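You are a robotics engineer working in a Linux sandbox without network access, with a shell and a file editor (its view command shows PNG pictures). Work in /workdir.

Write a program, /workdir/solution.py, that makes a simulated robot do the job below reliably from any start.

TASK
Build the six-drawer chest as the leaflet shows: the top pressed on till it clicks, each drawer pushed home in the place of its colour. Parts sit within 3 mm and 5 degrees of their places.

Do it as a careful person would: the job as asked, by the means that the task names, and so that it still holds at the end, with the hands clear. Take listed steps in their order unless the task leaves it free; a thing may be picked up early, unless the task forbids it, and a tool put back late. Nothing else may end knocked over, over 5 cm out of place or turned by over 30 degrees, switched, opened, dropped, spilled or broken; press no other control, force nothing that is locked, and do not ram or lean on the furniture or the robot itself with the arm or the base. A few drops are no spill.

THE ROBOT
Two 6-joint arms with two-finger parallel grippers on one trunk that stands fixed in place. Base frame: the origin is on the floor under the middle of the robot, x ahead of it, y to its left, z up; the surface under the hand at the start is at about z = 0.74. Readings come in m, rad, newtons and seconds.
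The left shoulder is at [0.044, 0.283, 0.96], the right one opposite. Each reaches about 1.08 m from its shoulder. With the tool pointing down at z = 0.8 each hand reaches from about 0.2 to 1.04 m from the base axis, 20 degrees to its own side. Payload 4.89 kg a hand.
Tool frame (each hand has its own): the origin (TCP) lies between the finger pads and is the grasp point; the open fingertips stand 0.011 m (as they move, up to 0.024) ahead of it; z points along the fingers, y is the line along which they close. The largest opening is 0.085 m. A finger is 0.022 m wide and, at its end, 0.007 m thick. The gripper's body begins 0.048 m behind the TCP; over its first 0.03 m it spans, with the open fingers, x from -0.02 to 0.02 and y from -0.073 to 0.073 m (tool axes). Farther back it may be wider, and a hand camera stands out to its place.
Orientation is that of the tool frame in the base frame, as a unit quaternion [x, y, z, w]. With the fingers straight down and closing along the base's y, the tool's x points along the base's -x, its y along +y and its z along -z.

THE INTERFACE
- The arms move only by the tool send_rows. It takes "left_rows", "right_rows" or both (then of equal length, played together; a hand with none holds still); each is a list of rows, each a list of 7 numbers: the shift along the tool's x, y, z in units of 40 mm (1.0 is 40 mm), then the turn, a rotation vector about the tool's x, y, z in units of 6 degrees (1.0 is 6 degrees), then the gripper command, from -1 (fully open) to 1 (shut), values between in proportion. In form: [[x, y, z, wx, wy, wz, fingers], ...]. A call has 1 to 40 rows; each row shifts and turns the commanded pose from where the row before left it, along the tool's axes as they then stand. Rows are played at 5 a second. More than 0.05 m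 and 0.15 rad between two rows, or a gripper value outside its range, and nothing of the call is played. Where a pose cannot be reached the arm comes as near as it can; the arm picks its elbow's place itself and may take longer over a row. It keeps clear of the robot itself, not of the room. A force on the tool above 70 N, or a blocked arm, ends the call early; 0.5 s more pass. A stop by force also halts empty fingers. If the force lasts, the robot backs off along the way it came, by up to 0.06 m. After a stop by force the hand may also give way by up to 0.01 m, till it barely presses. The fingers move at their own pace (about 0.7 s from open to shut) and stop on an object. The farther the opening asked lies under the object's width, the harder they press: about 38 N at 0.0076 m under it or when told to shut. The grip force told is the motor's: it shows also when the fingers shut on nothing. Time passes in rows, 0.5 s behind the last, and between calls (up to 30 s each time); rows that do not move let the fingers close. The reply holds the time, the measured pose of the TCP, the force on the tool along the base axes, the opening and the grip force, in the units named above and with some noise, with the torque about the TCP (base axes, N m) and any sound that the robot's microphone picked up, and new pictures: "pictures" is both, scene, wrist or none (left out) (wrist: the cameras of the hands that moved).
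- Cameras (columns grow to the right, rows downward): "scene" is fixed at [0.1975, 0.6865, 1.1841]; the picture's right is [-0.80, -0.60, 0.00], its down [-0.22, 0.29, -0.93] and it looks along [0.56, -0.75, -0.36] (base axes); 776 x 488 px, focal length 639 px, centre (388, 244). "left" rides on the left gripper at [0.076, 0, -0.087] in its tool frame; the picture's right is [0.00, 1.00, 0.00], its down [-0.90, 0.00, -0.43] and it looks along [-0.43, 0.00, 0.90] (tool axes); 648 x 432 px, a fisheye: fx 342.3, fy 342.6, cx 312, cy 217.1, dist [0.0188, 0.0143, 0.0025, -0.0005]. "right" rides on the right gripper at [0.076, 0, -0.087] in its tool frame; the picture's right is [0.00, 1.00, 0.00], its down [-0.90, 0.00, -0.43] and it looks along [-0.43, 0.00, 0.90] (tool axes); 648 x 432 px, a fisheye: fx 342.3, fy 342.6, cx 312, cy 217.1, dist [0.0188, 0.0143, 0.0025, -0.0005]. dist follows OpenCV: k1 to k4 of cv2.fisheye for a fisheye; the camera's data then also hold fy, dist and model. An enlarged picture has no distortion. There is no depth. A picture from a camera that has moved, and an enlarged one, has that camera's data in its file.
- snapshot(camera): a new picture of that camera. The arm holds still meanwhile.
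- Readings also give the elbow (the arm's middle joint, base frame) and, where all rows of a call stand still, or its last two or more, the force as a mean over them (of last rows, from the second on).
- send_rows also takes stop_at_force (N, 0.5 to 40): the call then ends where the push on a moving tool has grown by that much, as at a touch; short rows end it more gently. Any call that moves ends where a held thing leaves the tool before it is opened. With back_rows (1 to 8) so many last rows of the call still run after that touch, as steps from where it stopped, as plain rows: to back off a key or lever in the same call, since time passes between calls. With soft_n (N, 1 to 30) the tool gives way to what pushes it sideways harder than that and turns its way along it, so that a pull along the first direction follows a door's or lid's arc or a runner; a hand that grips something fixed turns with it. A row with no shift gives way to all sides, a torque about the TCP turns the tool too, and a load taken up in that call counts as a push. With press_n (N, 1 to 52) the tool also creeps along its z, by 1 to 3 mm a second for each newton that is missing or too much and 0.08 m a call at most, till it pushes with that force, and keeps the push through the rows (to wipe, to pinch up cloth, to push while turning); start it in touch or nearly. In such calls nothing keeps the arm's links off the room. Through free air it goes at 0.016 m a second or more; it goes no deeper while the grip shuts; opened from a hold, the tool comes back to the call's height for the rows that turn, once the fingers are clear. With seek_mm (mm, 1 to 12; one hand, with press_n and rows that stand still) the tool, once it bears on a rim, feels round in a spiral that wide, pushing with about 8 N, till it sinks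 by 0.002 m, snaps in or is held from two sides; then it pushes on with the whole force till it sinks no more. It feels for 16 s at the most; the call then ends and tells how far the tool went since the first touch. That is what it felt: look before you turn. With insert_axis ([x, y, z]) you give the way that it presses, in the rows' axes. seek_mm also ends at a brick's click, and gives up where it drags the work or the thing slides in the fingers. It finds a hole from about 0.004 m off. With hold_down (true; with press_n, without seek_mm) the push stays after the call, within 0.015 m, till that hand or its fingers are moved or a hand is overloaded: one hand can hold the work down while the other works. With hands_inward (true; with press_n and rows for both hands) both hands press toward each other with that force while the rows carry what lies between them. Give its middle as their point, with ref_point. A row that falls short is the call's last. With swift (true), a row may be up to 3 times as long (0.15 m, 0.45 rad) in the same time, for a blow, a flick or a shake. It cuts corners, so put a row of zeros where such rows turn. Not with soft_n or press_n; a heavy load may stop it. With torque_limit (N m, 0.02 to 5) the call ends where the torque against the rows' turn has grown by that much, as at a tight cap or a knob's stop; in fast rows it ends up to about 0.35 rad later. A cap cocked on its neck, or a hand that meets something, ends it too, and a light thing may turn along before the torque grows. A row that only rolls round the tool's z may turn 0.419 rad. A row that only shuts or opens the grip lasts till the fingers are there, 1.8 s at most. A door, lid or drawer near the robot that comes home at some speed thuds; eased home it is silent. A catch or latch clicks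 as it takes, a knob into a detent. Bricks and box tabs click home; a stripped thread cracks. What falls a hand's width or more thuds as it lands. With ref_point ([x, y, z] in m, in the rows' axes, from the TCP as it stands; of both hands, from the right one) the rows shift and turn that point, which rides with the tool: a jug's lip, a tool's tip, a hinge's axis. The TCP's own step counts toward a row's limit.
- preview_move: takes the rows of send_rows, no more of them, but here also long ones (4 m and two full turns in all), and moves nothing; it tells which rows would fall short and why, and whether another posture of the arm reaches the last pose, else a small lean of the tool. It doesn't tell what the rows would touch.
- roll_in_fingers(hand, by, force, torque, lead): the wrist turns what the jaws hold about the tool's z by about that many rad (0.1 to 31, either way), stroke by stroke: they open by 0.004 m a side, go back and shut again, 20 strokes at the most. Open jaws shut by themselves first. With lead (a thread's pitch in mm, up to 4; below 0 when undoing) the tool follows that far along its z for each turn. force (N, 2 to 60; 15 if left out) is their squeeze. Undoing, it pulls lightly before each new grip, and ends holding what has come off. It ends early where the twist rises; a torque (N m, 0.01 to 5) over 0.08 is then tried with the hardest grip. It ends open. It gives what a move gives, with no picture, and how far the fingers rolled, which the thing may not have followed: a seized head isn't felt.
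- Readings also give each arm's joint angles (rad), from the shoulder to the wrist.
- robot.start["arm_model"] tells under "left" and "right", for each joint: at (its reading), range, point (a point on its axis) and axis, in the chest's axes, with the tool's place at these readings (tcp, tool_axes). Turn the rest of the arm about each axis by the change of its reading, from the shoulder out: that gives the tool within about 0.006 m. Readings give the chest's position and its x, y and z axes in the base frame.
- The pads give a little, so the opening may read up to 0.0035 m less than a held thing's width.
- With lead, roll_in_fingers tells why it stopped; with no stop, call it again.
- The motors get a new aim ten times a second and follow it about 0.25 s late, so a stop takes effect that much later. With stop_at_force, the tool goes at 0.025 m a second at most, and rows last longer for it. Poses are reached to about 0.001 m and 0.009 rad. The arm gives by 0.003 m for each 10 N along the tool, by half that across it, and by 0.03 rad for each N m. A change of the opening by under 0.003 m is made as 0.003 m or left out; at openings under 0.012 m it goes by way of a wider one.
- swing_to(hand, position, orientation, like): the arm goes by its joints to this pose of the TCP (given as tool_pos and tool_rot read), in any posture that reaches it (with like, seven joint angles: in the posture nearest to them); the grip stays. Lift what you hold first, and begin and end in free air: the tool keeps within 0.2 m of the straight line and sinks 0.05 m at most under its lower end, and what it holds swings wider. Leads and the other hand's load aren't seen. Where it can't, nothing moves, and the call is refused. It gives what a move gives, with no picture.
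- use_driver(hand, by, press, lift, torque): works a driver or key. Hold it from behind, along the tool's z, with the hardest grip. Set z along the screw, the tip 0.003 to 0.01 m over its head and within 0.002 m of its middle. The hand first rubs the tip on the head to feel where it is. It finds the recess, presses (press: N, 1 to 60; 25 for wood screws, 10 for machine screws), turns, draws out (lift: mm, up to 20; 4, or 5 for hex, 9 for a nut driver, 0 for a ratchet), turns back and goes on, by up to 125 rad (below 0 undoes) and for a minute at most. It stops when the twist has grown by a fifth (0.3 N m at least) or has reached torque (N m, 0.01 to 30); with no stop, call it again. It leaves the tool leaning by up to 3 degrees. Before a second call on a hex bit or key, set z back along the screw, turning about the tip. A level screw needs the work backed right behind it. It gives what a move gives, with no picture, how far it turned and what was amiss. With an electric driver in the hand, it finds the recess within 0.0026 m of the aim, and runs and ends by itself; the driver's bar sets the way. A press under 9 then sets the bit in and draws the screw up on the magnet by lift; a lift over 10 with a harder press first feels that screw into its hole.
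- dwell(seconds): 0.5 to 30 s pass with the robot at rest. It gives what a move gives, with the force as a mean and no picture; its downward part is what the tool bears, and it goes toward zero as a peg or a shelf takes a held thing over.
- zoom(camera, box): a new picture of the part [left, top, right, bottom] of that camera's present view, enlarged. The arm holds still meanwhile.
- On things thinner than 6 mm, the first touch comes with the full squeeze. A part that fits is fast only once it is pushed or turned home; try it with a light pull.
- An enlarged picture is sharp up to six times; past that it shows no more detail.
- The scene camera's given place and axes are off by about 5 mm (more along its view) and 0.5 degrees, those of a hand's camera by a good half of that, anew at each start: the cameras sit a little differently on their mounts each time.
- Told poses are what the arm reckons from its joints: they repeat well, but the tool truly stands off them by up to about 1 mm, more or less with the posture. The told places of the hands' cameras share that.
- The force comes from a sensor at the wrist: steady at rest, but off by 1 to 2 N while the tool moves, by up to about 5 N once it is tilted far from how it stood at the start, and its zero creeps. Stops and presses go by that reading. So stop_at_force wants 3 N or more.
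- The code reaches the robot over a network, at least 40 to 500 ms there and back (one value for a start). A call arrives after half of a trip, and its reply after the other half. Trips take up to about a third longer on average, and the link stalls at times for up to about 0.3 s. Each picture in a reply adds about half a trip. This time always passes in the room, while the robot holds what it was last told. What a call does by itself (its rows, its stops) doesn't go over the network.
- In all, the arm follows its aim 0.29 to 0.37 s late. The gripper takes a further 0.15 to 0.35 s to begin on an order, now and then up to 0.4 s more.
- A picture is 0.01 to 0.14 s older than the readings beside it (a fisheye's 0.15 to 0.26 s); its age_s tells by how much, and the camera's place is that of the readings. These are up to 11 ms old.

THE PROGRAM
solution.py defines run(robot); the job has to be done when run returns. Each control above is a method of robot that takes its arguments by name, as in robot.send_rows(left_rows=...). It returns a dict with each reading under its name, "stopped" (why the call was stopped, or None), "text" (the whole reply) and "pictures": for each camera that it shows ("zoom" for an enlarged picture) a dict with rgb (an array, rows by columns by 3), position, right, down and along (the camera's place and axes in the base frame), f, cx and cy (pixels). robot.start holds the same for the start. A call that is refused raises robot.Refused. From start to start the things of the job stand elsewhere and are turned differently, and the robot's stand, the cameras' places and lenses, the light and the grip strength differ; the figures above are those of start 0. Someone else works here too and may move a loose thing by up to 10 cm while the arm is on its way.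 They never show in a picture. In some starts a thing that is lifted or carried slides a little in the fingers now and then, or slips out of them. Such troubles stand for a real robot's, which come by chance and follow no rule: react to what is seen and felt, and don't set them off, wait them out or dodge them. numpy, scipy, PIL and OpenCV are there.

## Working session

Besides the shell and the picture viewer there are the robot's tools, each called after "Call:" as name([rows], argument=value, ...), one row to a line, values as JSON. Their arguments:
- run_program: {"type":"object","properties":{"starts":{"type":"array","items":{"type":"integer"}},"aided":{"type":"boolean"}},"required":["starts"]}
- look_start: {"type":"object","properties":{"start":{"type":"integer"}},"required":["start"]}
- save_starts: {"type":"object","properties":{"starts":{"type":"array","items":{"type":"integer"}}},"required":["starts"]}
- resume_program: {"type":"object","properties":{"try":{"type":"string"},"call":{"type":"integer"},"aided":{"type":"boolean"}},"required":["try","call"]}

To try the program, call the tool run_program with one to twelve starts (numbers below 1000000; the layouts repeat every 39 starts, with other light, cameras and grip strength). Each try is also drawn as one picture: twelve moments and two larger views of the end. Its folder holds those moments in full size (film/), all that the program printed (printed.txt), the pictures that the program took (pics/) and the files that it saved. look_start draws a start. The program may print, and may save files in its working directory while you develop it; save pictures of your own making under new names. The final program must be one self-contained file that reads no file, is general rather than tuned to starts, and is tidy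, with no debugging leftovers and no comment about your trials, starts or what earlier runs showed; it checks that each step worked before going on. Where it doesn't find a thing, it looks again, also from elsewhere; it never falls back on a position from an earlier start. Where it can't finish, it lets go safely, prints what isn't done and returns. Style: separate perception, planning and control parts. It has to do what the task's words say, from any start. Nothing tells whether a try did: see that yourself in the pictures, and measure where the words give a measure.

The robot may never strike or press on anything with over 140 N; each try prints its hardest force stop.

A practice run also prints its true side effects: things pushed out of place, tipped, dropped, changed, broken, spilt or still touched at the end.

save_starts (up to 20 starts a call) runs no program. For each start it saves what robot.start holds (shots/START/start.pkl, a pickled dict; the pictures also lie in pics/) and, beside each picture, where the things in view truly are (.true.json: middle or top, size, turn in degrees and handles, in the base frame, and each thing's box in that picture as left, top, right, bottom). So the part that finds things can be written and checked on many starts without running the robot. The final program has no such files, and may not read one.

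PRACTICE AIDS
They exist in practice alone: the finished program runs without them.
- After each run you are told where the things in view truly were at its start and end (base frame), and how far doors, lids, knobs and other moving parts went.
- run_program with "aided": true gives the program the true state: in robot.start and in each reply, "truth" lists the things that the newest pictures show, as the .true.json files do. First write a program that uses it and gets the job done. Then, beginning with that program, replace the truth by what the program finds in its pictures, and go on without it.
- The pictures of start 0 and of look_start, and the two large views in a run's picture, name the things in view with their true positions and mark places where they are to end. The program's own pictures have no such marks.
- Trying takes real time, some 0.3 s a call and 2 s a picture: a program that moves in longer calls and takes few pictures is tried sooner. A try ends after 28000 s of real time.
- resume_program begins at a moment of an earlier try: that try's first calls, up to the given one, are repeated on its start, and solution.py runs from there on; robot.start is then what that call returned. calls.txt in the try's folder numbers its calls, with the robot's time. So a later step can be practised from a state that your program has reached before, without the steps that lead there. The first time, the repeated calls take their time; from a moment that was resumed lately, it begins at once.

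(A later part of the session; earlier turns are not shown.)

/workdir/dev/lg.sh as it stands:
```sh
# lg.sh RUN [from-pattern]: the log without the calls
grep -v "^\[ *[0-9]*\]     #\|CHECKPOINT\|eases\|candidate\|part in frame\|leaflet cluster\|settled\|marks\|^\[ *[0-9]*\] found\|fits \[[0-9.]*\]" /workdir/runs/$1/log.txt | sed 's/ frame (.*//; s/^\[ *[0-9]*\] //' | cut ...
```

```bash
cd /workdir && cut -c1-170 runs/032_start4/log.txt | grep -v "eases\|part in frame" | head -60
```

```text
[ 540] CHECKPOINT call 216 t=None surveyed
[ 540] STEP the back sheet grey
[ 547]   scoop left (625.26 284.98 781.96 | 130.19 0.05 98.24) 16.88434041658926
[ 552]     #217 t=503 left [ 469.6  479.5 1120.4] err [-0.2  0.1  0.2] [-0.1  0.   0. ] F [ 0.1 -0.   0.7] T [0.0, 0.04, -0.01] gap 16.7 | 
[ 555]     #218 t=507 left [573.7 277.4 803. ] err [-1.1 -0.3  0.4] [ 0.1 -0.1 -0. ] F [ 1.5  0.2 -3.5] T [-0.02, -0.34, -0.12] gap 16.7 | 
[ 556]     #219 t=508 left [575.1 277.1 802.9] err [ 0.3 -0.6  0.3] [ 0.1 -0.1 -0. ] F [ 1.2  0.8 -4.2] T [-0.09, -0.33, -0.23] gap 16.7 | 
[ 558]     #220 t=512 left [626.1 284.6 782.1] err [ 0.8 -0.4  0.1] [ 0.1 -0.1 -0. ] F [ 1.8 -0.  -3.9] T [0.03, -0.17, -0.06] gap 16.7 | 
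[ 560]     #221 t=513 left [626.  284.6 782.5] err [ 0.7 -0.4  0.5] [-0.4 -0.2  0. ] F [ 1.7 -0.1 -2.9] T [0.1, -0.57, -0.07] gap 9.2 | 
[ 560]   jammed at 9.2 [ 1.71 -0.12 -2.89]
[ 566]     #222 t=518 left [653.6 289.6 857.9] err [0.8 0.6 0.2] [ 0.2 -0.1 -0. ] F [ 1.9  0.5 -5.3] T [-0.03, -0.14, -0.11] gap 2.7 | 
[ 566]   tipped 2.7 [ 1.89  0.5  -5.27]
[ 569]     #223 t=522 left [653.4 289.6 913. ] err [0.6 0.6 0.3] [ 0.2 -0.1 -0. ] F [ 2.2  0.9 -5.2] T [-0.07, -0.16, -0.17] gap 2.7 | 
[ 571]     fits [(0.97, 47)]
[ 571]   gauge back sheet 0.97 moved (0.00 -0.87 0.00 | -0.24 -0.00 0.01) frame (866.04 -20.61 751.83 | -0.00 0.00 0.10)
[ 571]   hold out [('left', '(-0.00 0.31 133.66 | 179.76 -0.00 179.99)', np.float64(3.000000000000026)), ('right', '(33.00 -0.00 -2.00 | -0.00 -50.00 0.00)', 3)] (738.28 
[ 576]     #225 t=527 left [687.   43.8 950.6] err [0.8 0.2 0.2] [-0.  0.  0.] F [ 2.2 -0.5 -3.8] T [-0.29, -0.07, -0.2] gap 2.7 | 
[ 578]     #226 t=529 right [ 470.6 -300.8 1119.5] err [ 0.4 -0.2 -0.4] [ 0.1 -0.1  0. ] F [-0.3 -0.9  0.2] T [0.12, -0.03, -0.02] gap 32.0 | 
[ 580]     #227 t=532 right [ 603.4  -60.  1100.8] err [ 1.2  0.2 -0.1] [-0.   0.   0.1] F [-0.6 -1.2 -0.2] T [0.25, -0.19, 0.14] gap 32.0 | 
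[ 584]     fits [(0.98, 158)]
[ 584]   gauge back sheet 0.98 moved (-1.26 1.19 0.77 | 0.36 0.18 0.08) frame (866.99 -20.40 751.24 | -0.00 0.00 0.23)
[ 584]   hold out [('left', '(0.85 -0.05 132.90 | -179.88 0.18 179.91)', np.float64(3.000000000000026)), ('right', '(33.00 -0.00 -2.00 | -0.00 -50.00 0.00)', 3)] (739.52 
[ 586]     #230 t=534 left [688.   42.4 950.3] err [ 0.9 -0.   0. ] [ 0.2 -0.1 -0.2] F [ 2.3 -0.2 -4. ] T [-0.27, -0.04, -0.23] gap 2.7 | 
[ 587]     #231 t=536 right [ 603.2  -60.3 1100.8] err [ 0.7 -0.2 -0.1] [-0.  0.  0.] F [-1.  -2.  -0.7] T [0.24, -0.16, 0.15] gap 32.0 | 
[ 592]     #232 t=542 right [ 768.4 -128.3  912.4] err [0.8 0.4 0.5] [ 0.1  0.  -0.3] F [-2.9 -1.2  0.2] T [0.01, -0.24, -0.52] gap 32.0 | 
[ 594]     #233 t=543 right [ 768.4 -128.3  912.5] err [0.8 0.4 0.6] [ 0.1  0.  -0.3] F [-3.3 -1.2  0.6] T [0.02, -0.24, -0.53] gap 32.0 | 
[ 597]     #234 t=547 right [746.7 -82.3 931.7] err [ 0.7 -0.1 -0. ] [-0.1 -0.1  0.3] F [-3.4 -1.4  0.5] T [0.06, -0.28, -0.56] gap 32.0 | 
[ 598]     #235 t=548 right [746.6 -82.4 931.4] err [ 0.6 -0.2 -0.3] [-0.1  0.   0. ] F [-3.9 -1.7  0.4] T [0.13, -0.37, -0.5] gap 3.1 | 
[ 600]     #236 t=550 left [688.2  42.4 950.3] err [ 0.9 -0.   0. ] [-0.1 -0.1  0. ] F [ 2.  -1.  -3.2] T [-0.4, -0.1, -0.19] gap 16.7 | 
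[ 602]     #237 t=552 left [666.5  88.7 970.5] err [ 0.7 -0.3  0.4] [-0.1 -0.1  0. ] F [ 2.2 -1.1 -3.1] T [-0.34, -0.09, -0.22] gap 16.7 | 
[ 606]     #238 t=556 left [ 469.9  479.4 1120. ] err [-0.1 -0.2  0. ] [-0.  -0.1 -0.1] F [-1.   0.2  1.4] T [0.14, -0.04, 0.0] gap 16.7 | 
[ 606] CHECKPOINT call 238 t=556.0 fetched
[ 614]     #239 t=564 right [ 922.5  -56.4 1019.6] err [ 0.8 -0.6 -1.1] [-0.1 -0.   0.4] F [-2.7 -0.8 -1.6] T [0.08, -0.23, -0.36] gap 2.7 | 
[ 617]     #240 t=568 left [ 836.8   64.7 1079.5] err [ 0.6 -0.5 -0.6] [-0.1  0.2 -0.2] F [ 2.9 -0.4 -2.8] T [-0.29, 0.02, -0.2] gap 16.7 | 
[ 623]     fits [(0.91, 135)]
[ 623]   gauge back sheet 0.91 moved (1.41 0.75 -0.59 | 0.35 -0.27 -0.31) frame (866.57 -19.85 751.78 | -0.00 0.00 0.09)
[ 625]     #243 t=571 right [ 921.8  -54.  1007.3] err [ 0.4 -0.1 -0.4] [0.3 0.3 0.2] F [-2.5 -1.2 -1.9] T [0.12, -0.23, -0.37] gap 2.7 | 
[ 629]     fits [(0.9, 127)]
[ 629]   gauge back sheet 0.9 moved (-0.87 -0.24 0.01 | -0.02 0.06 0.11) frame (866.58 -19.98 751.78 | -0.00 0.00 0.10)
[ 631]     #246 t=574 right [ 921.6  -55.2 1006.5] err [ 0.1 -0.5 -0.2] [0.2 0.2 0.2] F [-2.7 -1.  -1.8] T [0.1, -0.2, -0.33] gap 2.7 | 
[ 632]     #247 t=576 right [ 921.7  -55.  1006.1] err [ 0.2 -0.3 -0.6] [-0.2 -0.2  0. ] F [-2.7 -1.  -1.8] T [0.1, -0.23, -0.36] gap 2.7 | 
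[ 634]     #248 t=578 right [ 921.7  -54.7 1006.5] err [ 0.2  0.  -0.2] [-0.1 -0.  -0.3] F [-2.7 -1.2 -1.8] T [0.1, -0.22, -0.35] gap 2.7 | 
[ 636]     #249 t=580 right [ 922.   -54.8 1007. ] err [ 0.5 -0.1  0.3] [ 0.3  0.1 -0.1] F [-2.6 -0.8 -1.9] T [0.1, -0.18, -0.3] gap 2.7 | 
[ 638]     #250 t=582 right [ 921.9  -55.2 1006.8] err [ 0.4 -0.5  0.1] [-0.1  0.   0.2] F [-2.5 -0.9 -1.9] T [0.13, -0.21, -0.32] gap 2.7 | 
[ 638]   settled after 5 [[0.51, -0.1, 0.03], [0.51, -0.21, 0.1]]
[ 640]     #251 t=584 right [ 921.9  -54.9 1003.2] err [0. 0. 0.] [0. 0. 0.] F [-2.2 -1.1  0.2] T [0.07, -0.22, -0.33] gap 2.7 | stopped in row 8 (right hand): the force 
[ 640]   threaded False [[-75.95, -0.1, 2.91], [75.02, -0.21, -0.51]] [-2.2 -1.1  0.2]
[ 642]     #252 t=586 right [ 922.1  -54.9 1009.7] err [ 0.2  0.  -0.3] [-0.1 -0.1 -0. ] F [-2.7 -1.  -1.8] T [0.08, -0.19, -0.34] gap 2.7 | 
[ 647]     fits [(0.89, 130), (0.89, 129), (0.89, 129), (0.87, 128), (0.77, 107), (0.89, 130), (0.83, 124), (0.83, 125)]
[ 647]   gauge back sheet 0.89 moved (0.20 -0.30 -0.25 | -0.07 -0.04 0.02) frame (866.53 -19.88 751.75 | -0.00 0.00 0.11)
[ 650]     #255 t=590 right [ 922.   -54.7 1007.7] err [ 0.4 -0.2 -0.2] [-0.  -0.1 -0.1] F [-2.5 -0.8 -1.6] T [0.04, -0.22, -0.36] gap 2.7 | 
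[ 654]     fits [(0.92, 134)]
[ 654]   gauge back sheet 0.92 moved (0.04 -0.01 0.29 | 0.01 0.04 0.07) frame (866.56 -20.03 751.78 | -0.00 0.00 0.09)
[ 655]     #258 t=593 right [ 921.9  -54.6 1006.2] err [ 0.3 -0.  -0.5] [-0.1 -0.1 -0.2] F [-2.7 -0.8 -1.7] T [0.08, -0.23, -0.37] gap 2.7 | 
[ 657]     #259 t=595 right [ 920.8  -54.6 1006.8] err [-0.8 -0.   0.1] [ 0.   0.1 -0.1] F [-2.5 -0.9 -2. ] T [0.11, -0.2, -0.34] gap 2.7 | 
[ 658]     #260 t=597 right [ 920.7  -54.4 1007. ] err [-0.9  0.2  0.3] [ 0.   0.3 -0.2] F [-2.7 -1.  -1.9] T [0.08, -0.21, -0.36] gap 2.7 | 
[ 660]     #261 t=599 right [ 922.   -54.5 1006.9] err [0.4 0.1 0.2] [ 0.  -0.3 -0.3] F [-2.6 -0.8 -1.8] T [0.08, -0.22, -0.37] gap 2.7 | 
[ 662]     #262 t=601 right [ 921.1  -54.5 1006.6] err [-0.5  0.1 -0.1] [ 0.  -0.1 -0.2] F [-2.7 -0.8 -2. ] T [0.12, -0.24, -0.37] gap 2.7 | 
[ 664]     #263 t=603 right [ 921.2  -54.3 1006.8] err [-0.4  0.3  0.1] [ 0.   0.1 -0.1] F [-2.9 -0.9 -2.3] T [0.15, -0.25, -0.37] gap 2.7 | 
[ 664]   settled after 6 [[-0.06, -0.28, -0.1], [-0.06, -0.16, 0.19]]
[ 672]     #264 t=610 right [922.2 -52.6 984. ] err [ 0.6 -0.1  1.3] [ 0.  -0.1 -0.1] F [-2.8 -0.9 -1.9] T [0.08, -0.26, -0.37] gap 2.7 | 
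```

Call:
resume_program(try="031_start9", call=264)

```text
start 9: the program ran to its end; ended at 729 s after 45 calls; force stops 0; side effects: none; picture: runs/033_start9/film.png
truly, at the start (base frame, m): ribbed upright middle [0.9, 0.14, 0.811], turned -90.0 degrees; ribbed upright middle [0.9, 0.202, 0.811], turned -90.0 degrees; ribbed upright middle [0.9, 0.264, 0.811], turned -90.0 degrees; back sheet middle [0.88, 0.341, 0.811], turned 0.0 degrees; chest shelf middle [0.722, 0.102, 0.763], turned -90.0 degrees; chest shelf middle [0.722, 0.188, 0.763], turned -90.0 degrees; chest shelf middle [0.722, 0.274, 0.763], turned -90.0 degrees; chest shelf middle [0.722, 0.36, 0.763], turned -90.0 degrees; small yellow drawer middle [0.899, -0.262, 0.77], turned -90.0 degrees; small blue drawer middle [0.729, -0.17, 0.77], turned -90.0 degrees; small blue drawer middle [0.901, -0.423, 0.77], turned 56.0 degrees; small red drawer middle [0.899, -0.17, 0.77], turned -90.0 degrees; small red drawer middle [0.742, -0.429, 0.77], turned -120.0 degrees; small yellow drawer middle [0.729, -0.262, 0.77], turned -90.0 degrees; chest top middle [0.711, -0.02, 0.77], turned -90.0 degrees
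truly, at the end (base frame, m): ribbed upright middle [0.865, -0.087, 0.821], turned -90.0 degrees; ribbed upright middle [0.865, -0.021, 0.821], turned -90.0 degrees; ribbed upright middle [0.865, 0.046, 0.821], turned -90.0 degrees; back sheet middle [0.922, -0.021, 0.821], turned -90.0 degrees; chest shelf middle [0.722, 0.102, 0.763], turned -90.0 degrees; chest shelf middle [0.722, 0.188, 0.763], turned -90.0 degrees; chest shelf middle [0.722, 0.274, 0.763], turned -90.0 degrees; chest shelf middle [0.722, 0.36, 0.763], turned -90.0 degrees; small yellow drawer middle [0.899, -0.262, 0.77], turned -90.0 degrees; small blue drawer middle [0.729, -0.17, 0.77], turned -90.0 degrees; small blue drawer middle [0.901, -0.423, 0.77], turned 56.0 degrees; small red drawer middle [0.899, -0.17, 0.77], turned -90.0 degrees; small red drawer middle [0.742, -0.429, 0.77], turned -120.0 degrees; small yellow drawer middle [0.729, -0.262, 0.77], turned -90.0 degrees; chest top middle [0.711, -0.02, 0.77], turned -90.0 degrees
The chest is built.
```

Call:
resume_program(try="031_start2", call=225)

```text
start 2: the program ran to its end; ended at 627 s after 59 calls; force stops 0; side effects: none; picture: runs/034_start2/film.png
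truly, at the start (base frame, m): ribbed upright middle [0.9, 0.14, 0.811], turned -90.0 degrees; ribbed upright middle [0.9, 0.202, 0.811], turned -90.0 degrees; ribbed upright middle [0.9, 0.264, 0.811], turned -90.0 degrees; back sheet middle [0.88, 0.341, 0.811], turned 0.0 degrees; chest shelf middle [0.722, 0.102, 0.763], turned -90.0 degrees; chest shelf middle [0.722, 0.188, 0.763], turned -90.0 degrees; chest shelf middle [0.722, 0.274, 0.763], turned -90.0 degrees; chest shelf middle [0.722, 0.36, 0.763], turned -90.0 degrees; small yellow drawer middle [0.899, -0.262, 0.77], turned -90.0 degrees; small blue drawer middle [0.729, -0.17, 0.77], turned -90.0 degrees; small blue drawer middle [0.908, -0.417, 0.77], turned -81.0 degrees; small red drawer middle [0.899, -0.17, 0.77], turned -90.0 degrees; small red drawer middle [0.687, -0.414, 0.77], turned -76.0 degrees; small yellow drawer middle [0.729, -0.262, 0.77], turned -90.0 degrees; chest top middle [0.711, -0.02, 0.77], turned -90.0 degrees
truly, at the end (base frame, m): ribbed upright middle [0.866, -0.086, 0.821], turned -90.0 degrees; ribbed upright middle [0.866, -0.021, 0.821], turned -90.0 degrees; ribbed upright middle [0.866, 0.046, 0.821], turned -90.0 degrees; back sheet middle [0.921, -0.02, 0.821], turned -90.0 degrees; chest shelf middle [0.722, 0.102, 0.763], turned -90.0 degrees; chest shelf middle [0.722, 0.188, 0.763], turned -90.0 degrees; chest shelf middle [0.721, 0.271, 0.763], turned -89.0 degrees; chest shelf middle [0.722, 0.36, 0.763], turned -90.0 degrees; small yellow drawer middle [0.899, -0.262, 0.77], turned -90.0 degrees; small blue drawer middle [0.729, -0.17, 0.77], turned -90.0 degrees; small blue drawer middle [0.908, -0.417, 0.77], turned -81.0 degrees; small red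 drawer middle [0.899, -0.17, 0.77], turned -90.0 degrees; small red drawer middle [0.687, -0.414, 0.77], turned -76.0 degrees; small yellow drawer middle [0.729, -0.262, 0.77], turned -90.0 degrees; chest top middle [0.711, -0.02, 0.77], turned -90.0 degrees
The chest is built.
```

Call:
resume_program(try="031_start6", call=64)

```text
start 6: the program ran to its end; ended at 535 s after 199 calls; force stops 0; side effects: none; picture: runs/035_start6/film.png
truly, at the start (base frame, m): ribbed upright middle [0.85, 0.14, 0.811], turned -90.0 degrees; ribbed upright middle [0.85, 0.202, 0.811], turned -90.0 degrees; ribbed upright middle [0.85, 0.264, 0.811], turned -90.0 degrees; back sheet middle [0.83, 0.341, 0.811], turned 0.0 degrees; chest shelf middle [0.672, 0.102, 0.763], turned -90.0 degrees; chest shelf middle [0.672, 0.188, 0.763], turned -90.0 degrees; chest shelf middle [0.672, 0.274, 0.763], turned -90.0 degrees; chest shelf middle [0.672, 0.36, 0.763], turned -90.0 degrees; small yellow drawer middle [0.828, -0.256, 0.77], turned -88.0 degrees; small blue drawer middle [0.679, -0.17, 0.77], turned -90.0 degrees; small blue drawer middle [0.8, -0.43, 0.77], turned 46.0 degrees; small red drawer middle [0.849, -0.17, 0.77], turned -90.0 degrees; small red drawer middle [0.645, -0.386, 0.77], turned -28.0 degrees; small yellow drawer middle [0.679, -0.262, 0.77], turned -90.0 degrees; chest top middle [0.661, -0.02, 0.77], turned -90.0 degrees
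truly, at the end (base frame, m): ribbed upright middle [0.816, -0.086, 0.821], turned 90.0 degrees; ribbed upright middle [0.816, -0.021, 0.821], turned -90.0 degrees; ribbed upright middle [0.816, 0.046, 0.821], turned -90.0 degrees; back sheet middle [0.872, -0.02, 0.821], turned -90.0 degrees; chest shelf middle [0.672, 0.102, 0.763], turned -90.0 degrees; chest shelf middle [0.672, 0.188, 0.763], turned -90.0 degrees; chest shelf middle [0.672, 0.274, 0.763], turned -90.0 degrees; chest shelf middle [0.672, 0.36, 0.763], turned -90.0 degrees; small yellow drawer middle [0.828, -0.256, 0.77], turned -88.0 degrees; small blue drawer middle [0.679, -0.17, 0.77], turned -90.0 degrees; small blue drawer middle [0.8, -0.43, 0.77], turned 46.0 degrees; small red drawer middle [0.849, -0.17, 0.77], turned -90.0 degrees; small red drawer middle [0.645, -0.386, 0.77], turned -28.0 degrees; small yellow drawer middle [0.679, -0.262, 0.77], turned -90.0 degrees; chest top middle [0.661, -0.02, 0.77], turned -90.0 degrees
the right upright: the upright is no longer where it was
The chest is built.
```

Call:
resume_program(try="031_start18", call=294)

```text
start 18: the program ran to its end; ended at 1660 s after 375 calls; force stops 0; side effects: none; picture: runs/036_start18/film.png
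truly, at the start (base frame, m): ribbed upright middle [0.85, 0.04, 0.811], turned -90.0 degrees; ribbed upright middle [0.85, 0.102, 0.811], turned -90.0 degrees; ribbed upright middle [0.85, 0.164, 0.811], turned -90.0 degrees; back sheet middle [0.83, 0.241, 0.811], turned 0.0 degrees; chest shelf middle [0.672, 0.002, 0.763], turned -90.0 degrees; chest shelf middle [0.672, 0.088, 0.763], turned -90.0 degrees; chest shelf middle [0.672, 0.174, 0.763], turned -90.0 degrees; chest shelf middle [0.672, 0.26, 0.763], turned -90.0 degrees; small yellow drawer middle [0.849, -0.362, 0.77], turned -90.0 degrees; small blue drawer middle [0.629, -0.269, 0.77], turned -71.0 degrees; small blue drawer middle [0.874, -0.518, 0.77], turned -36.0 degrees; small red drawer middle [0.849, -0.27, 0.77], turned -90.0 degrees; small red drawer middle [0.73, -0.522, 0.77], turned 139.0 degrees; small yellow drawer middle [0.679, -0.362, 0.77], turned -90.0 degrees; chest top middle [0.661, -0.12, 0.77], turned -90.0 degrees; chest kit board middle [0.755, -0.12, 0.758], turned -90.0 degrees
truly, at the end (base frame, m): ribbed upright middle [0.816, -0.187, 0.821], turned -90.0 degrees; ribbed upright middle [0.816, -0.12, 0.821], turned -90.0 degrees; ribbed upright middle [0.816, -0.055, 0.821], turned -90.0 degrees; back sheet middle [0.872, -0.12, 0.821], turned -90.0 degrees; chest shelf middle [0.662, -0.006, 0.763], turned -89.0 degrees; chest shelf middle [0.691, 0.071, 0.765], turned -88.0 degrees; chest shelf middle [0.672, 0.174, 0.763], turned -90.0 degrees; chest shelf middle [0.672, 0.26, 0.763], turned -90.0 degrees; small yellow drawer middle [0.849, -0.362, 0.77], turned -90.0 degrees; small blue drawer middle [0.629, -0.269, 0.77], turned -71.0 degrees; small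 blue drawer middle [0.874, -0.518, 0.77], turned -36.0 degrees; small red drawer middle [0.849, -0.27, 0.77], turned -90.0 degrees; small red drawer middle [0.73, -0.522, 0.77], turned 139.0 degrees; small yellow drawer middle [0.679, -0.362, 0.77], turned -90.0 degrees; chest top middle [0.661, -0.12, 0.77], turned -90.0 degrees
the back sheet: the back sheet is no longer where it was
Not seen: shelf
the back sheet: the back sheet does not go into its grooves
The chest is built.
```

```bash
cd /workdir && sh dev/lg.sh 035_start6 | grep -v "fallen?\|way up\|resting fits" | head -50; echo; sh dev/lg.sh 036_start18 | grep -v "fallen?\|way up\|resting fits" | head -120
```

```text
STEP the right upright grey
  still there upright 0.21 (-4.83 -7.03 -0.40 | 0.62 0.09 -8.47)
TROUBLE the upright is no longer where it was
fallen upright 0.91 (134.07 66.75 -2.84 | -89.91 -0.06 -84.11) 6
  chain [('left', '(-27.00 -26.14 12.47 | -76.10 5.68 -21.81)', np.float64(38.0)), ('right', '(0.00 0.00 113.00 | 180.00 45.00 180.00)', 9)]
    fits [(0.95, 177)]
  gauge upright 0.95 moved (0.24 0.20 0.34 | 0.30 -0.17 -0.03)
  hold out [('left', '(-27.20 -26.14 12.39 | -76.43 5.70 -21.70)', np.float64(38.0)), ('right', '(0.00 0.00 113.00 | 180.00 45.00 180.00)', 9)] (693.6
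    fits [(0.92, 371)]
  gauge upright 0.92 moved (-0.36 0.13 -0.42 | -0.17 0.01 0.47)
  hold out [('left', '(-27.05 -26.09 12.73 | -76.27 5.76 -22.16)', np.float64(38.0)), ('right', '(0.00 0.00 113.00 | 180.00 45.00 180.00)', 9)] (693.8
    fits [(0.93, 298)]
  gauge upright 0.93 moved (1.34 -0.06 -0.40 | 0.05 -0.08 0.13)
    fits [(0.89, 240), (0.89, 240), (0.89, 240), (0.55, 73), (0.74, 158), (0.81, 209), (0.89, 240), (0.9, 249)]
  gauge upright 0.9 moved (-0.25 -0.04 0.37 | -0.02 -0.00 -0.02)
  threaded True [[-50.03, -0.07, -19.61], [49.97, -0.28, -20.02]] [ 0.71 -0.52 -0.04]
  down -1.5 False (0.27 -0.08 -0.21 | -0.14 -0.02 -0.12) [-0.2  -0.5   1.94]
    fits [(0.96, 0.99)]
  seat upright 1.0 (-0.80 -0.31 0.55 | -0.09 0.22 -0.11)
STEP the middle upright grey
  still there upright 0.95 (1.35 -0.51 -0.35 | -0.10 0.01 -0.18)
    fits [(0.92, 147)]
  gauge upright 0.92 moved (-0.24 -0.21 0.18 | -0.04 0.05 -0.02)
    fits [(0.92, 300)]
  gauge upright 0.92 moved (-1.30 0.45 -0.36 | 0.09 -0.01 0.14)
    fits [(0.91, 285)]
  gauge upright 0.91 moved (-0.15 -0.13 0.39 | -0.09 0.00 -0.06)
  threaded True [[-49.41, 0.09, -19.9], [50.59, 0.08, -19.54]] [-1.22 -0.89  1.25]
  down -1.5 False (1.19 -0.12 -0.22 | 0.02 -0.21 -0.00) [-1.48 -0.74  1.29]
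    fits [(0.95, 0.96)]
  seat upright 1.0 (-0.01 -0.13 -0.04 | 0.09 -0.11 0.10)
STEP the left upright grey
  still there upright 0.96 (1.12 -0.34 -0.31 | -0.09 0.01 0.09)
    fits [(0.89, 150), (0.89, 150), (0.62, 55), (0.6, 45), (0.89, 152), (0.56, 25), (0.58, 21), (0.64, 54)]
  gauge upright 0.89 moved (-0.27 0.28 0.45 | 0.23 -0.08 0.23)
    fits [(0.91, 255)]
  gauge upright 0.91 moved (-0.95 -0.32 -1.07 | -0.22 -0.02 -0.19)
    fits [(0.91, 271)]
  gauge upright 0.91 moved (-0.17 0.17 0.69 | -0.01 0.05 0.14)
  threaded True [[-49.55, 0.89, -20.04], [50.44, 1.22, -19.89]] [-0.82 -0.71  1.64]
  down -1.5 False (0.34 0.46 -0.47 | 0.16 -0.08 0.19) [-0.78 -0.43  2.82]
    fits [(0.96, 0.98)]
  seat upright 1.0 (-0.59 0.22 0.03 | 0.14 0.27 0.13)
STEP the back sheet grey
  chain [('left', '(-45.00 0.00 120.00 | 180.00 45.00 180.00)', 3), ('right', '(33.00 0.00 120.00 | 180.00 50.00 -0.00)', 3)]
  still there back sheet 1.0 (-0.04 -0.57 0.54 | -0.05 0.01 -0.02)
    fits [(0.89, 62)]
  gauge back sheet 0.89 moved (-0.00 -0.08 -0.00 | 0.02 0.00 0.12)
  hold out [('left', '(-45.03 0.22 120.27 | -179.97 45.06 179.90)', 3), ('right', '(33.00 0.00 120.00 | 180.00 50.00 -0.00)', 3)] (656.80 -2.70 849.54
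    fits [(0.83, 142), (0.81, 145), (0.81, 145), (0.82, 144), (0.81, 145), (0.82, 146), (0.82, 146), (0.81, 143)]

STEP the back sheet grey
  chain [('left', '(-45.00 0.00 120.00 | 180.00 45.00 180.00)', 3), ('right', '(33.00 0.00 120.00 | 180.00 50.00 -0.00)', 3)]
  still there back sheet 0.2 (2.79 -0.35 -0.32 | -0.47 0.04 0.47)
TROUBLE the back sheet is no longer where it was
fallen back sheet 0.93 (-85.64 187.47 15.00 | 89.82 0.13 -48.87) 6
fallen shelf 0.25 (53.04 -69.56 19.53 | 89.72 -0.22 -179.29) 6
fallen shelf 0.6 (-125.78 -127.99 28.35 | -0.76 -0.73 -161.49) 6
fallen shelf 0.34 (-188.61 -80.15 -4.13 | 175.99 -12.74 91.05) 6
fallen shelf 0.0 (-59.36 33.73 129.31 | -179.79 89.72 0.31) 6
fallen shelf 0.67 (-125.64 -128.34 25.82 | -6.86 -0.04 -161.26) 6
fallen shelf 0.0 (-58.25 33.54 123.89 | 152.39 89.81 -28.05) 6
fallen shelf 0.52 (-61.10 33.91 10.52 | 3.65 -6.98 1.02) 6
fallen shelf 0.38 (-60.44 -34.95 6.34 | 2.36 -5.60 1.47) 6
  scoop left (617.66 71.93 783.90 | 140.13 0.18 41.18) 21.560125294510446
  jammed at 11.9 [-6.19  2.63  1.56]
  tipped 2.9 [-2.6   1.58 -0.82]
    fits [(0.96, 72)]
  gauge back sheet 0.96 moved (-0.00 -0.03 -0.00 | -0.10 0.00 0.03)
  hold out [('left', '(-91.16 -0.07 82.50 | 90.01 89.90 89.98)', np.float64(3.000000000000026)), ('right', '(33.00 0.00 120.00 | 180.00 50.00 -0.00)',
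    fits [(0.98, 165)]
  gauge back sheet 0.98 moved (0.70 0.72 -0.83 | 0.28 0.04 -0.12)
  hold out [('left', '(-91.92 -0.58 83.27 | -76.93 89.82 -76.83)', np.float64(3.000000000000026)), ('right', '(33.00 0.00 120.00 | 180.00 50.00 -0.00)
    fits [(0.86, 136), (0.87, 137), (0.6, 78), (0.87, 137), (0.61, 81), (0.87, 137), (0.57, 67), (0.6, 84)]
  gauge back sheet 0.87 moved (0.05 -0.23 0.06 | -0.02 -0.12 0.36)
    fits [(0.83, 121), (0.83, 122), (0.83, 122), (0.8, 116), (0.83, 122), (0.8, 116), (0.83, 128), (0.83, 120)]
  gauge back sheet 0.83 moved (-2.86 -1.52 1.17 | -0.20 0.31 1.05)
  threaded False [[-75.51, 0.22, 0.07], [75.44, -0.01, -3.85]] [-1.1 -0.9 -1.1]
    fits [(0.83, 121), (0.83, 123), (0.83, 123), (0.83, 122), (0.83, 119), (0.77, 106), (0.84, 122), (0.83, 122)]
  gauge back sheet 0.83 moved (-1.64 0.02 -0.09 | 0.04 1.03 0.02)
    fits [(0.81, 115), (0.81, 115), (0.81, 115), (0.77, 110), (0.82, 117), (0.82, 118), (0.81, 114), (0.64, 82)]
  gauge back sheet 0.82 moved (-0.15 0.05 -0.07 | 0.02 0.08 -0.09)
  threaded False [[-75.85, 0.16, 0.1], [75.09, -0.0, -4.19]] [-0.6 -1.4 -2.5]
    fits [(0.81, 116), (0.81, 116), (0.81, 116), (0.81, 117), (0.82, 120), (0.81, 113), (0.81, 116), (0.77, 106)]
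  gauge back sheet 0.82 moved (-2.23 0.24 0.29 | 0.10 1.14 -0.07)
    fits [(0.81, 115), (0.81, 114), (0.81, 114), (0.77, 104), (0.81, 115), (0.82, 116), (0.81, 115), (0.68, 100)]
  gauge back sheet 0.82 moved (-0.20 -0.10 0.32 | 0.02 0.01 0.03)
  threaded False [[-76.62, 0.71, 3.52], [74.32, 0.28, -0.65]] [-0.6 -1.5 -3.1]
    fits [(0.79, 112), (0.79, 112), (0.79, 112), (0.79, 116), (0.79, 116), (0.79, 112), (0.72, 103), (0.79, 112), (0.79, 115), (0.78, 113), (0.65, 80)
  gauge back sheet 0.79 moved (0.01 -0.23 -0.27 | -0.08 -0.06 0.09)
    fits [(0.79, 106), (0.78, 105), (0.78, 105), (0.76, 99), (0.78, 104), (0.8, 112), (0.79, 107), (0.68, 102), (0.79, 109), (0.78, 107), (0.78, 104),
  gauge back sheet 0.8 moved (-0.16 -0.18 -0.18 | -0.09 0.08 -0.07)
  threaded False [[-74.36, 0.06, -0.99], [76.61, -0.54, -3.87]] [-0.3 -1.1 -0.9]
    fits [(0.77, 98), (0.77, 98), (0.77, 98), (0.76, 96), (0.77, 98), (0.72, 86), (0.77, 97), (0.77, 98), (0.63, 78), (0.65, 68), (0.71, 86), (0.62, 6
  gauge back sheet 0.77 moved (-2.96 0.52 1.16 | 0.34 1.32 0.12)
    fits [(0.75, 92), (0.75, 93), (0.75, 93), (0.71, 85), (0.72, 86), (0.76, 94), (0.75, 94), (0.76, 91), (0.6, 68), (0.75, 92), (0.67, 77), (0.75, 92
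  gauge back sheet 0.75 moved (0.33 -0.09 0.20 | -0.00 -0.01 0.02)
  threaded False [[-76.73, 0.74, 4.78], [74.22, 1.23, 0.93]] [ 0.2 -1.1 -0.9]
    fits [(0.78, 104), (0.77, 102), (0.77, 102), (0.78, 102), (0.78, 102), (0.75, 100), (0.72, 89), (0.63, 69), (0.78, 99), (0.65, 78), (0.68, 81), (0
  gauge back sheet 0.78 moved (0.19 -0.28 -0.13 | -0.13 -0.07 0.04)
    fits [(0.76, 97), (0.76, 98), (0.76, 98), (0.73, 89), (0.77, 97), (0.73, 90), (0.76, 98), (0.76, 98), (0.63, 66), (0.64, 72), (0.76, 97), (0.76, 9
  gauge back sheet 0.76 moved (0.10 0.23 -0.20 | 0.11 -0.02 -0.00)
  threaded False [[-76.75, -0.72, 3.68], [74.19, -0.32, -0.51]] [-0.1 -0.7 -2.5]
    fits [(0.77, 106), (0.75, 105), (0.75, 105), (0.76, 105), (0.76, 106), (0.74, 101), (0.64, 70), (0.71, 93), (0.75, 107), (0.76, 106), (0.62, 67), 
  gauge back sheet 0.75 moved (-0.25 0.02 0.03 | 0.06 -0.05 0.02)
TROUBLE the back sheet does not go into its grooves
  hold out [('right', '(35.64 0.92 120.69 | 179.90 46.69 -1.59)', 3), ('left', '(-45.00 0.00 120.00 | 180.00 45.00 180.00)', 3)] (656.60 -0.69 849.74 
    fits [(0.8, 101), (0.8, 96), (0.74, 106), (0.81, 107), (0.79, 96), (0.74, 106), (0.74, 107), (0.79, 96)]
  gauge back sheet 0.81 moved (1.20 -0.81 -0.15 | -0.50 0.61 -0.21)
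  hold out [('right', '(33.16 0.80 121.21 | -179.36 46.10 -0.84)', 3), ('left', '(-45.00 0.00 120.00 | 180.00 45.00 180.00)', 3)] (655.96 -0.24 850.00
    fits [(0.84, 61)]
  gauge back sheet 0.84 moved (0.00 -0.85 0.00 | -0.34 -0.00 -0.11)
  chain [('left', '(-45.00 0.00 120.00 | 180.00 45.00 180.00)', 3), ('right', '(33.00 0.00 120.00 | 180.00 50.00 -0.00)', 3)]
  still there back sheet 1.0 (-0.02 -0.58 0.28 | -0.15 0.03 -0.02)
    fits [(0.92, 62)]
  gauge back sheet 0.92 moved (0.00 -0.21 0.00 | -0.14 -0.00 0.01)
  hold out [('left', '(-45.10 -0.06 120.28 | 179.81 45.04 179.85)', 3), ('right', '(33.00 0.00 120.00 | 180.00 50.00 -0.00)', 3)] (656.94 -2.71 849.79
    fits [(0.9, 156), (0.91, 160), (0.91, 160), (0.59, 25), (0.69, 101), (0.91, 160), (0.9, 160), (0.91, 159)]
  gauge back sheet 0.9 moved (-1.51 1.15 0.05 | 0.27 0.09 0.04)
  hold out [('left', '(-43.76 -0.61 120.17 | -179.81 45.13 -179.92)', 3), ('right', '(33.00 0.00 120.00 | 180.00 50.00 -0.00)', 3)] (657.25 -2.65 849.
    fits [(0.88, 128), (0.88, 127), (0.88, 127), (0.6, 73), (0.61, 73), (0.87, 127), (0.87, 125), (0.59, 74)]
  gauge back sheet 0.88 moved (0.58 -0.15 -0.00 | -0.02 -0.31 0.23)
    fits [(0.8, 118), (0.8, 118), (0.8, 118), (0.8, 118), (0.8, 118), (0.8, 118), (0.8, 118), (0.63, 75), (0.8, 118), (0.8, 118), (0.8, 118), (0.75, 1
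  gauge back sheet 0.83 moved (0.15 -0.15 0.52 | -0.22 0.34 -0.25)
  threaded True [[-75.5, 0.21, -19.47], [75.5, 0.22, -19.09]] [ 0.49 -1.9  -2.14]
  down 8 False (0.50 0.52 9.12 | 0.12 -0.14 0.01) [ 0.64 -1.91 -2.34]
    fits [(1.0, 1.0)]
  seat back sheet 1.0 (-0.42 0.31 1.55 | 0.37 -0.00 0.04)
```

```bash
cd /workdir && ls && ls dev src && wc -l src/*.py && cp -r src dev/src_v19 && ls runs | tail -15
```

```text
dev
pics
runs
shots
solution.py
src
start0
dev:
base.py
build.py
e1.py
e2.py
e3.py
e4.py
e5.py
edit.py
fake.py
fallen_0.pkl
fallen_12.pkl
fallen_13.pkl
fallen_5.pkl
g_frame.py
g_parts.py
g_parts2.py
geofit.py
kin.py
lg.sh
lib.py
mk_inject.sh
mk_multi.py
mont.py
plan_all.sh
replay.py
solution_v15.py
src_mid
src_v15
src_v16
src_v17
src_v18
t_cases.py
t_corner.py
t_fallen.py
t_fallen2.py
t_fallen3.py
t_first.py
t_front.py
t_fuzz.py
t_held.py
t_held2.py
t_leaf.py
t_map.py
t_mem.py
t_phantom.py
t_plan.py
t_ramp.py
t_rib.py
t_rib2.py
t_rib3.py
t_search.py
t_seat.py
t_seat2.py
t_survey.py
t_touch.py
t_view.py
tools.py
x_carry.py
x_drag.py
x_drop.py
x_inject_body.py
x_preview.py
x_room.py
x_touch.py
x_which.py

src:
dbg.py
p0_geometry.py
p1_shapes.py
p2_perception.py
p3_planning.py
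p4_control.py
p5_job.py
p6_handle.py
p7_build.py
    68 src/dbg.py
   159 src/p0_geometry.py
   221 src/p1_shapes.py
   623 src/p2_perception.py
   503 src/p3_planning.py
   142 src/p4_control.py
   260 src/p5_job.py
   306 src/p6_handle.py
   274 src/p7_build.py
  2556 total
031_start11
031_start14
031_start16
031_start18
031_start2
031_start3
031_start4
031_start6
031_start7
031_start9
032_start4
033_start9
034_start2
035_start6
036_start18
```

```bash
cd /workdir; ls runs/036_start18 | head -100
```

```text
calls.txt
d001_there_back_sheet.jpg
d002_fallen_back_sheet.jpg
d003_fallen_shelf.jpg
d004_fallen_shelf.jpg
d005_fallen_shelf.jpg
d006_fallen_shelf.jpg
d007_fallen_shelf.jpg
d008_fallen_shelf.jpg
d009_fallen_shelf.jpg
d010_fallen_shelf.jpg
d011_gauge_back_sheet.jpg
d012_gauge_back_sheet.jpg
d013_gauge_back_sheet.jpg
d014_gauge_back_sheet.jpg
d015_gauge_back_sheet.jpg
d016_gauge_back_sheet.jpg
d017_gauge_back_sheet.jpg
d018_gauge_back_sheet.jpg
d019_gauge_back_sheet.jpg
d020_gauge_back_sheet.jpg
d021_gauge_back_sheet.jpg
d022_gauge_back_sheet.jpg
d023_gauge_back_sheet.jpg
d024_gauge_back_sheet.jpg
d025_gauge_back_sheet.jpg
d026_gauge_back_sheet.jpg
d027_gauge_back_sheet.jpg
d028_there_back_sheet.jpg
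d029_gauge_back_sheet.jpg
d030_gauge_back_sheet.jpg
d031_gauge_back_sheet.jpg
d032_gauge_back_sheet.jpg
d033_seat_back_sheet.jpg
film
film.png
log.txt
pics
printed.txt
solution.py
state_0296.pkl
state_0300.pkl
state_0480.pkl
state_0503.pkl
state_0616.pkl
state_0627.pkl
state_0649.pkl
state_0668.pkl
```

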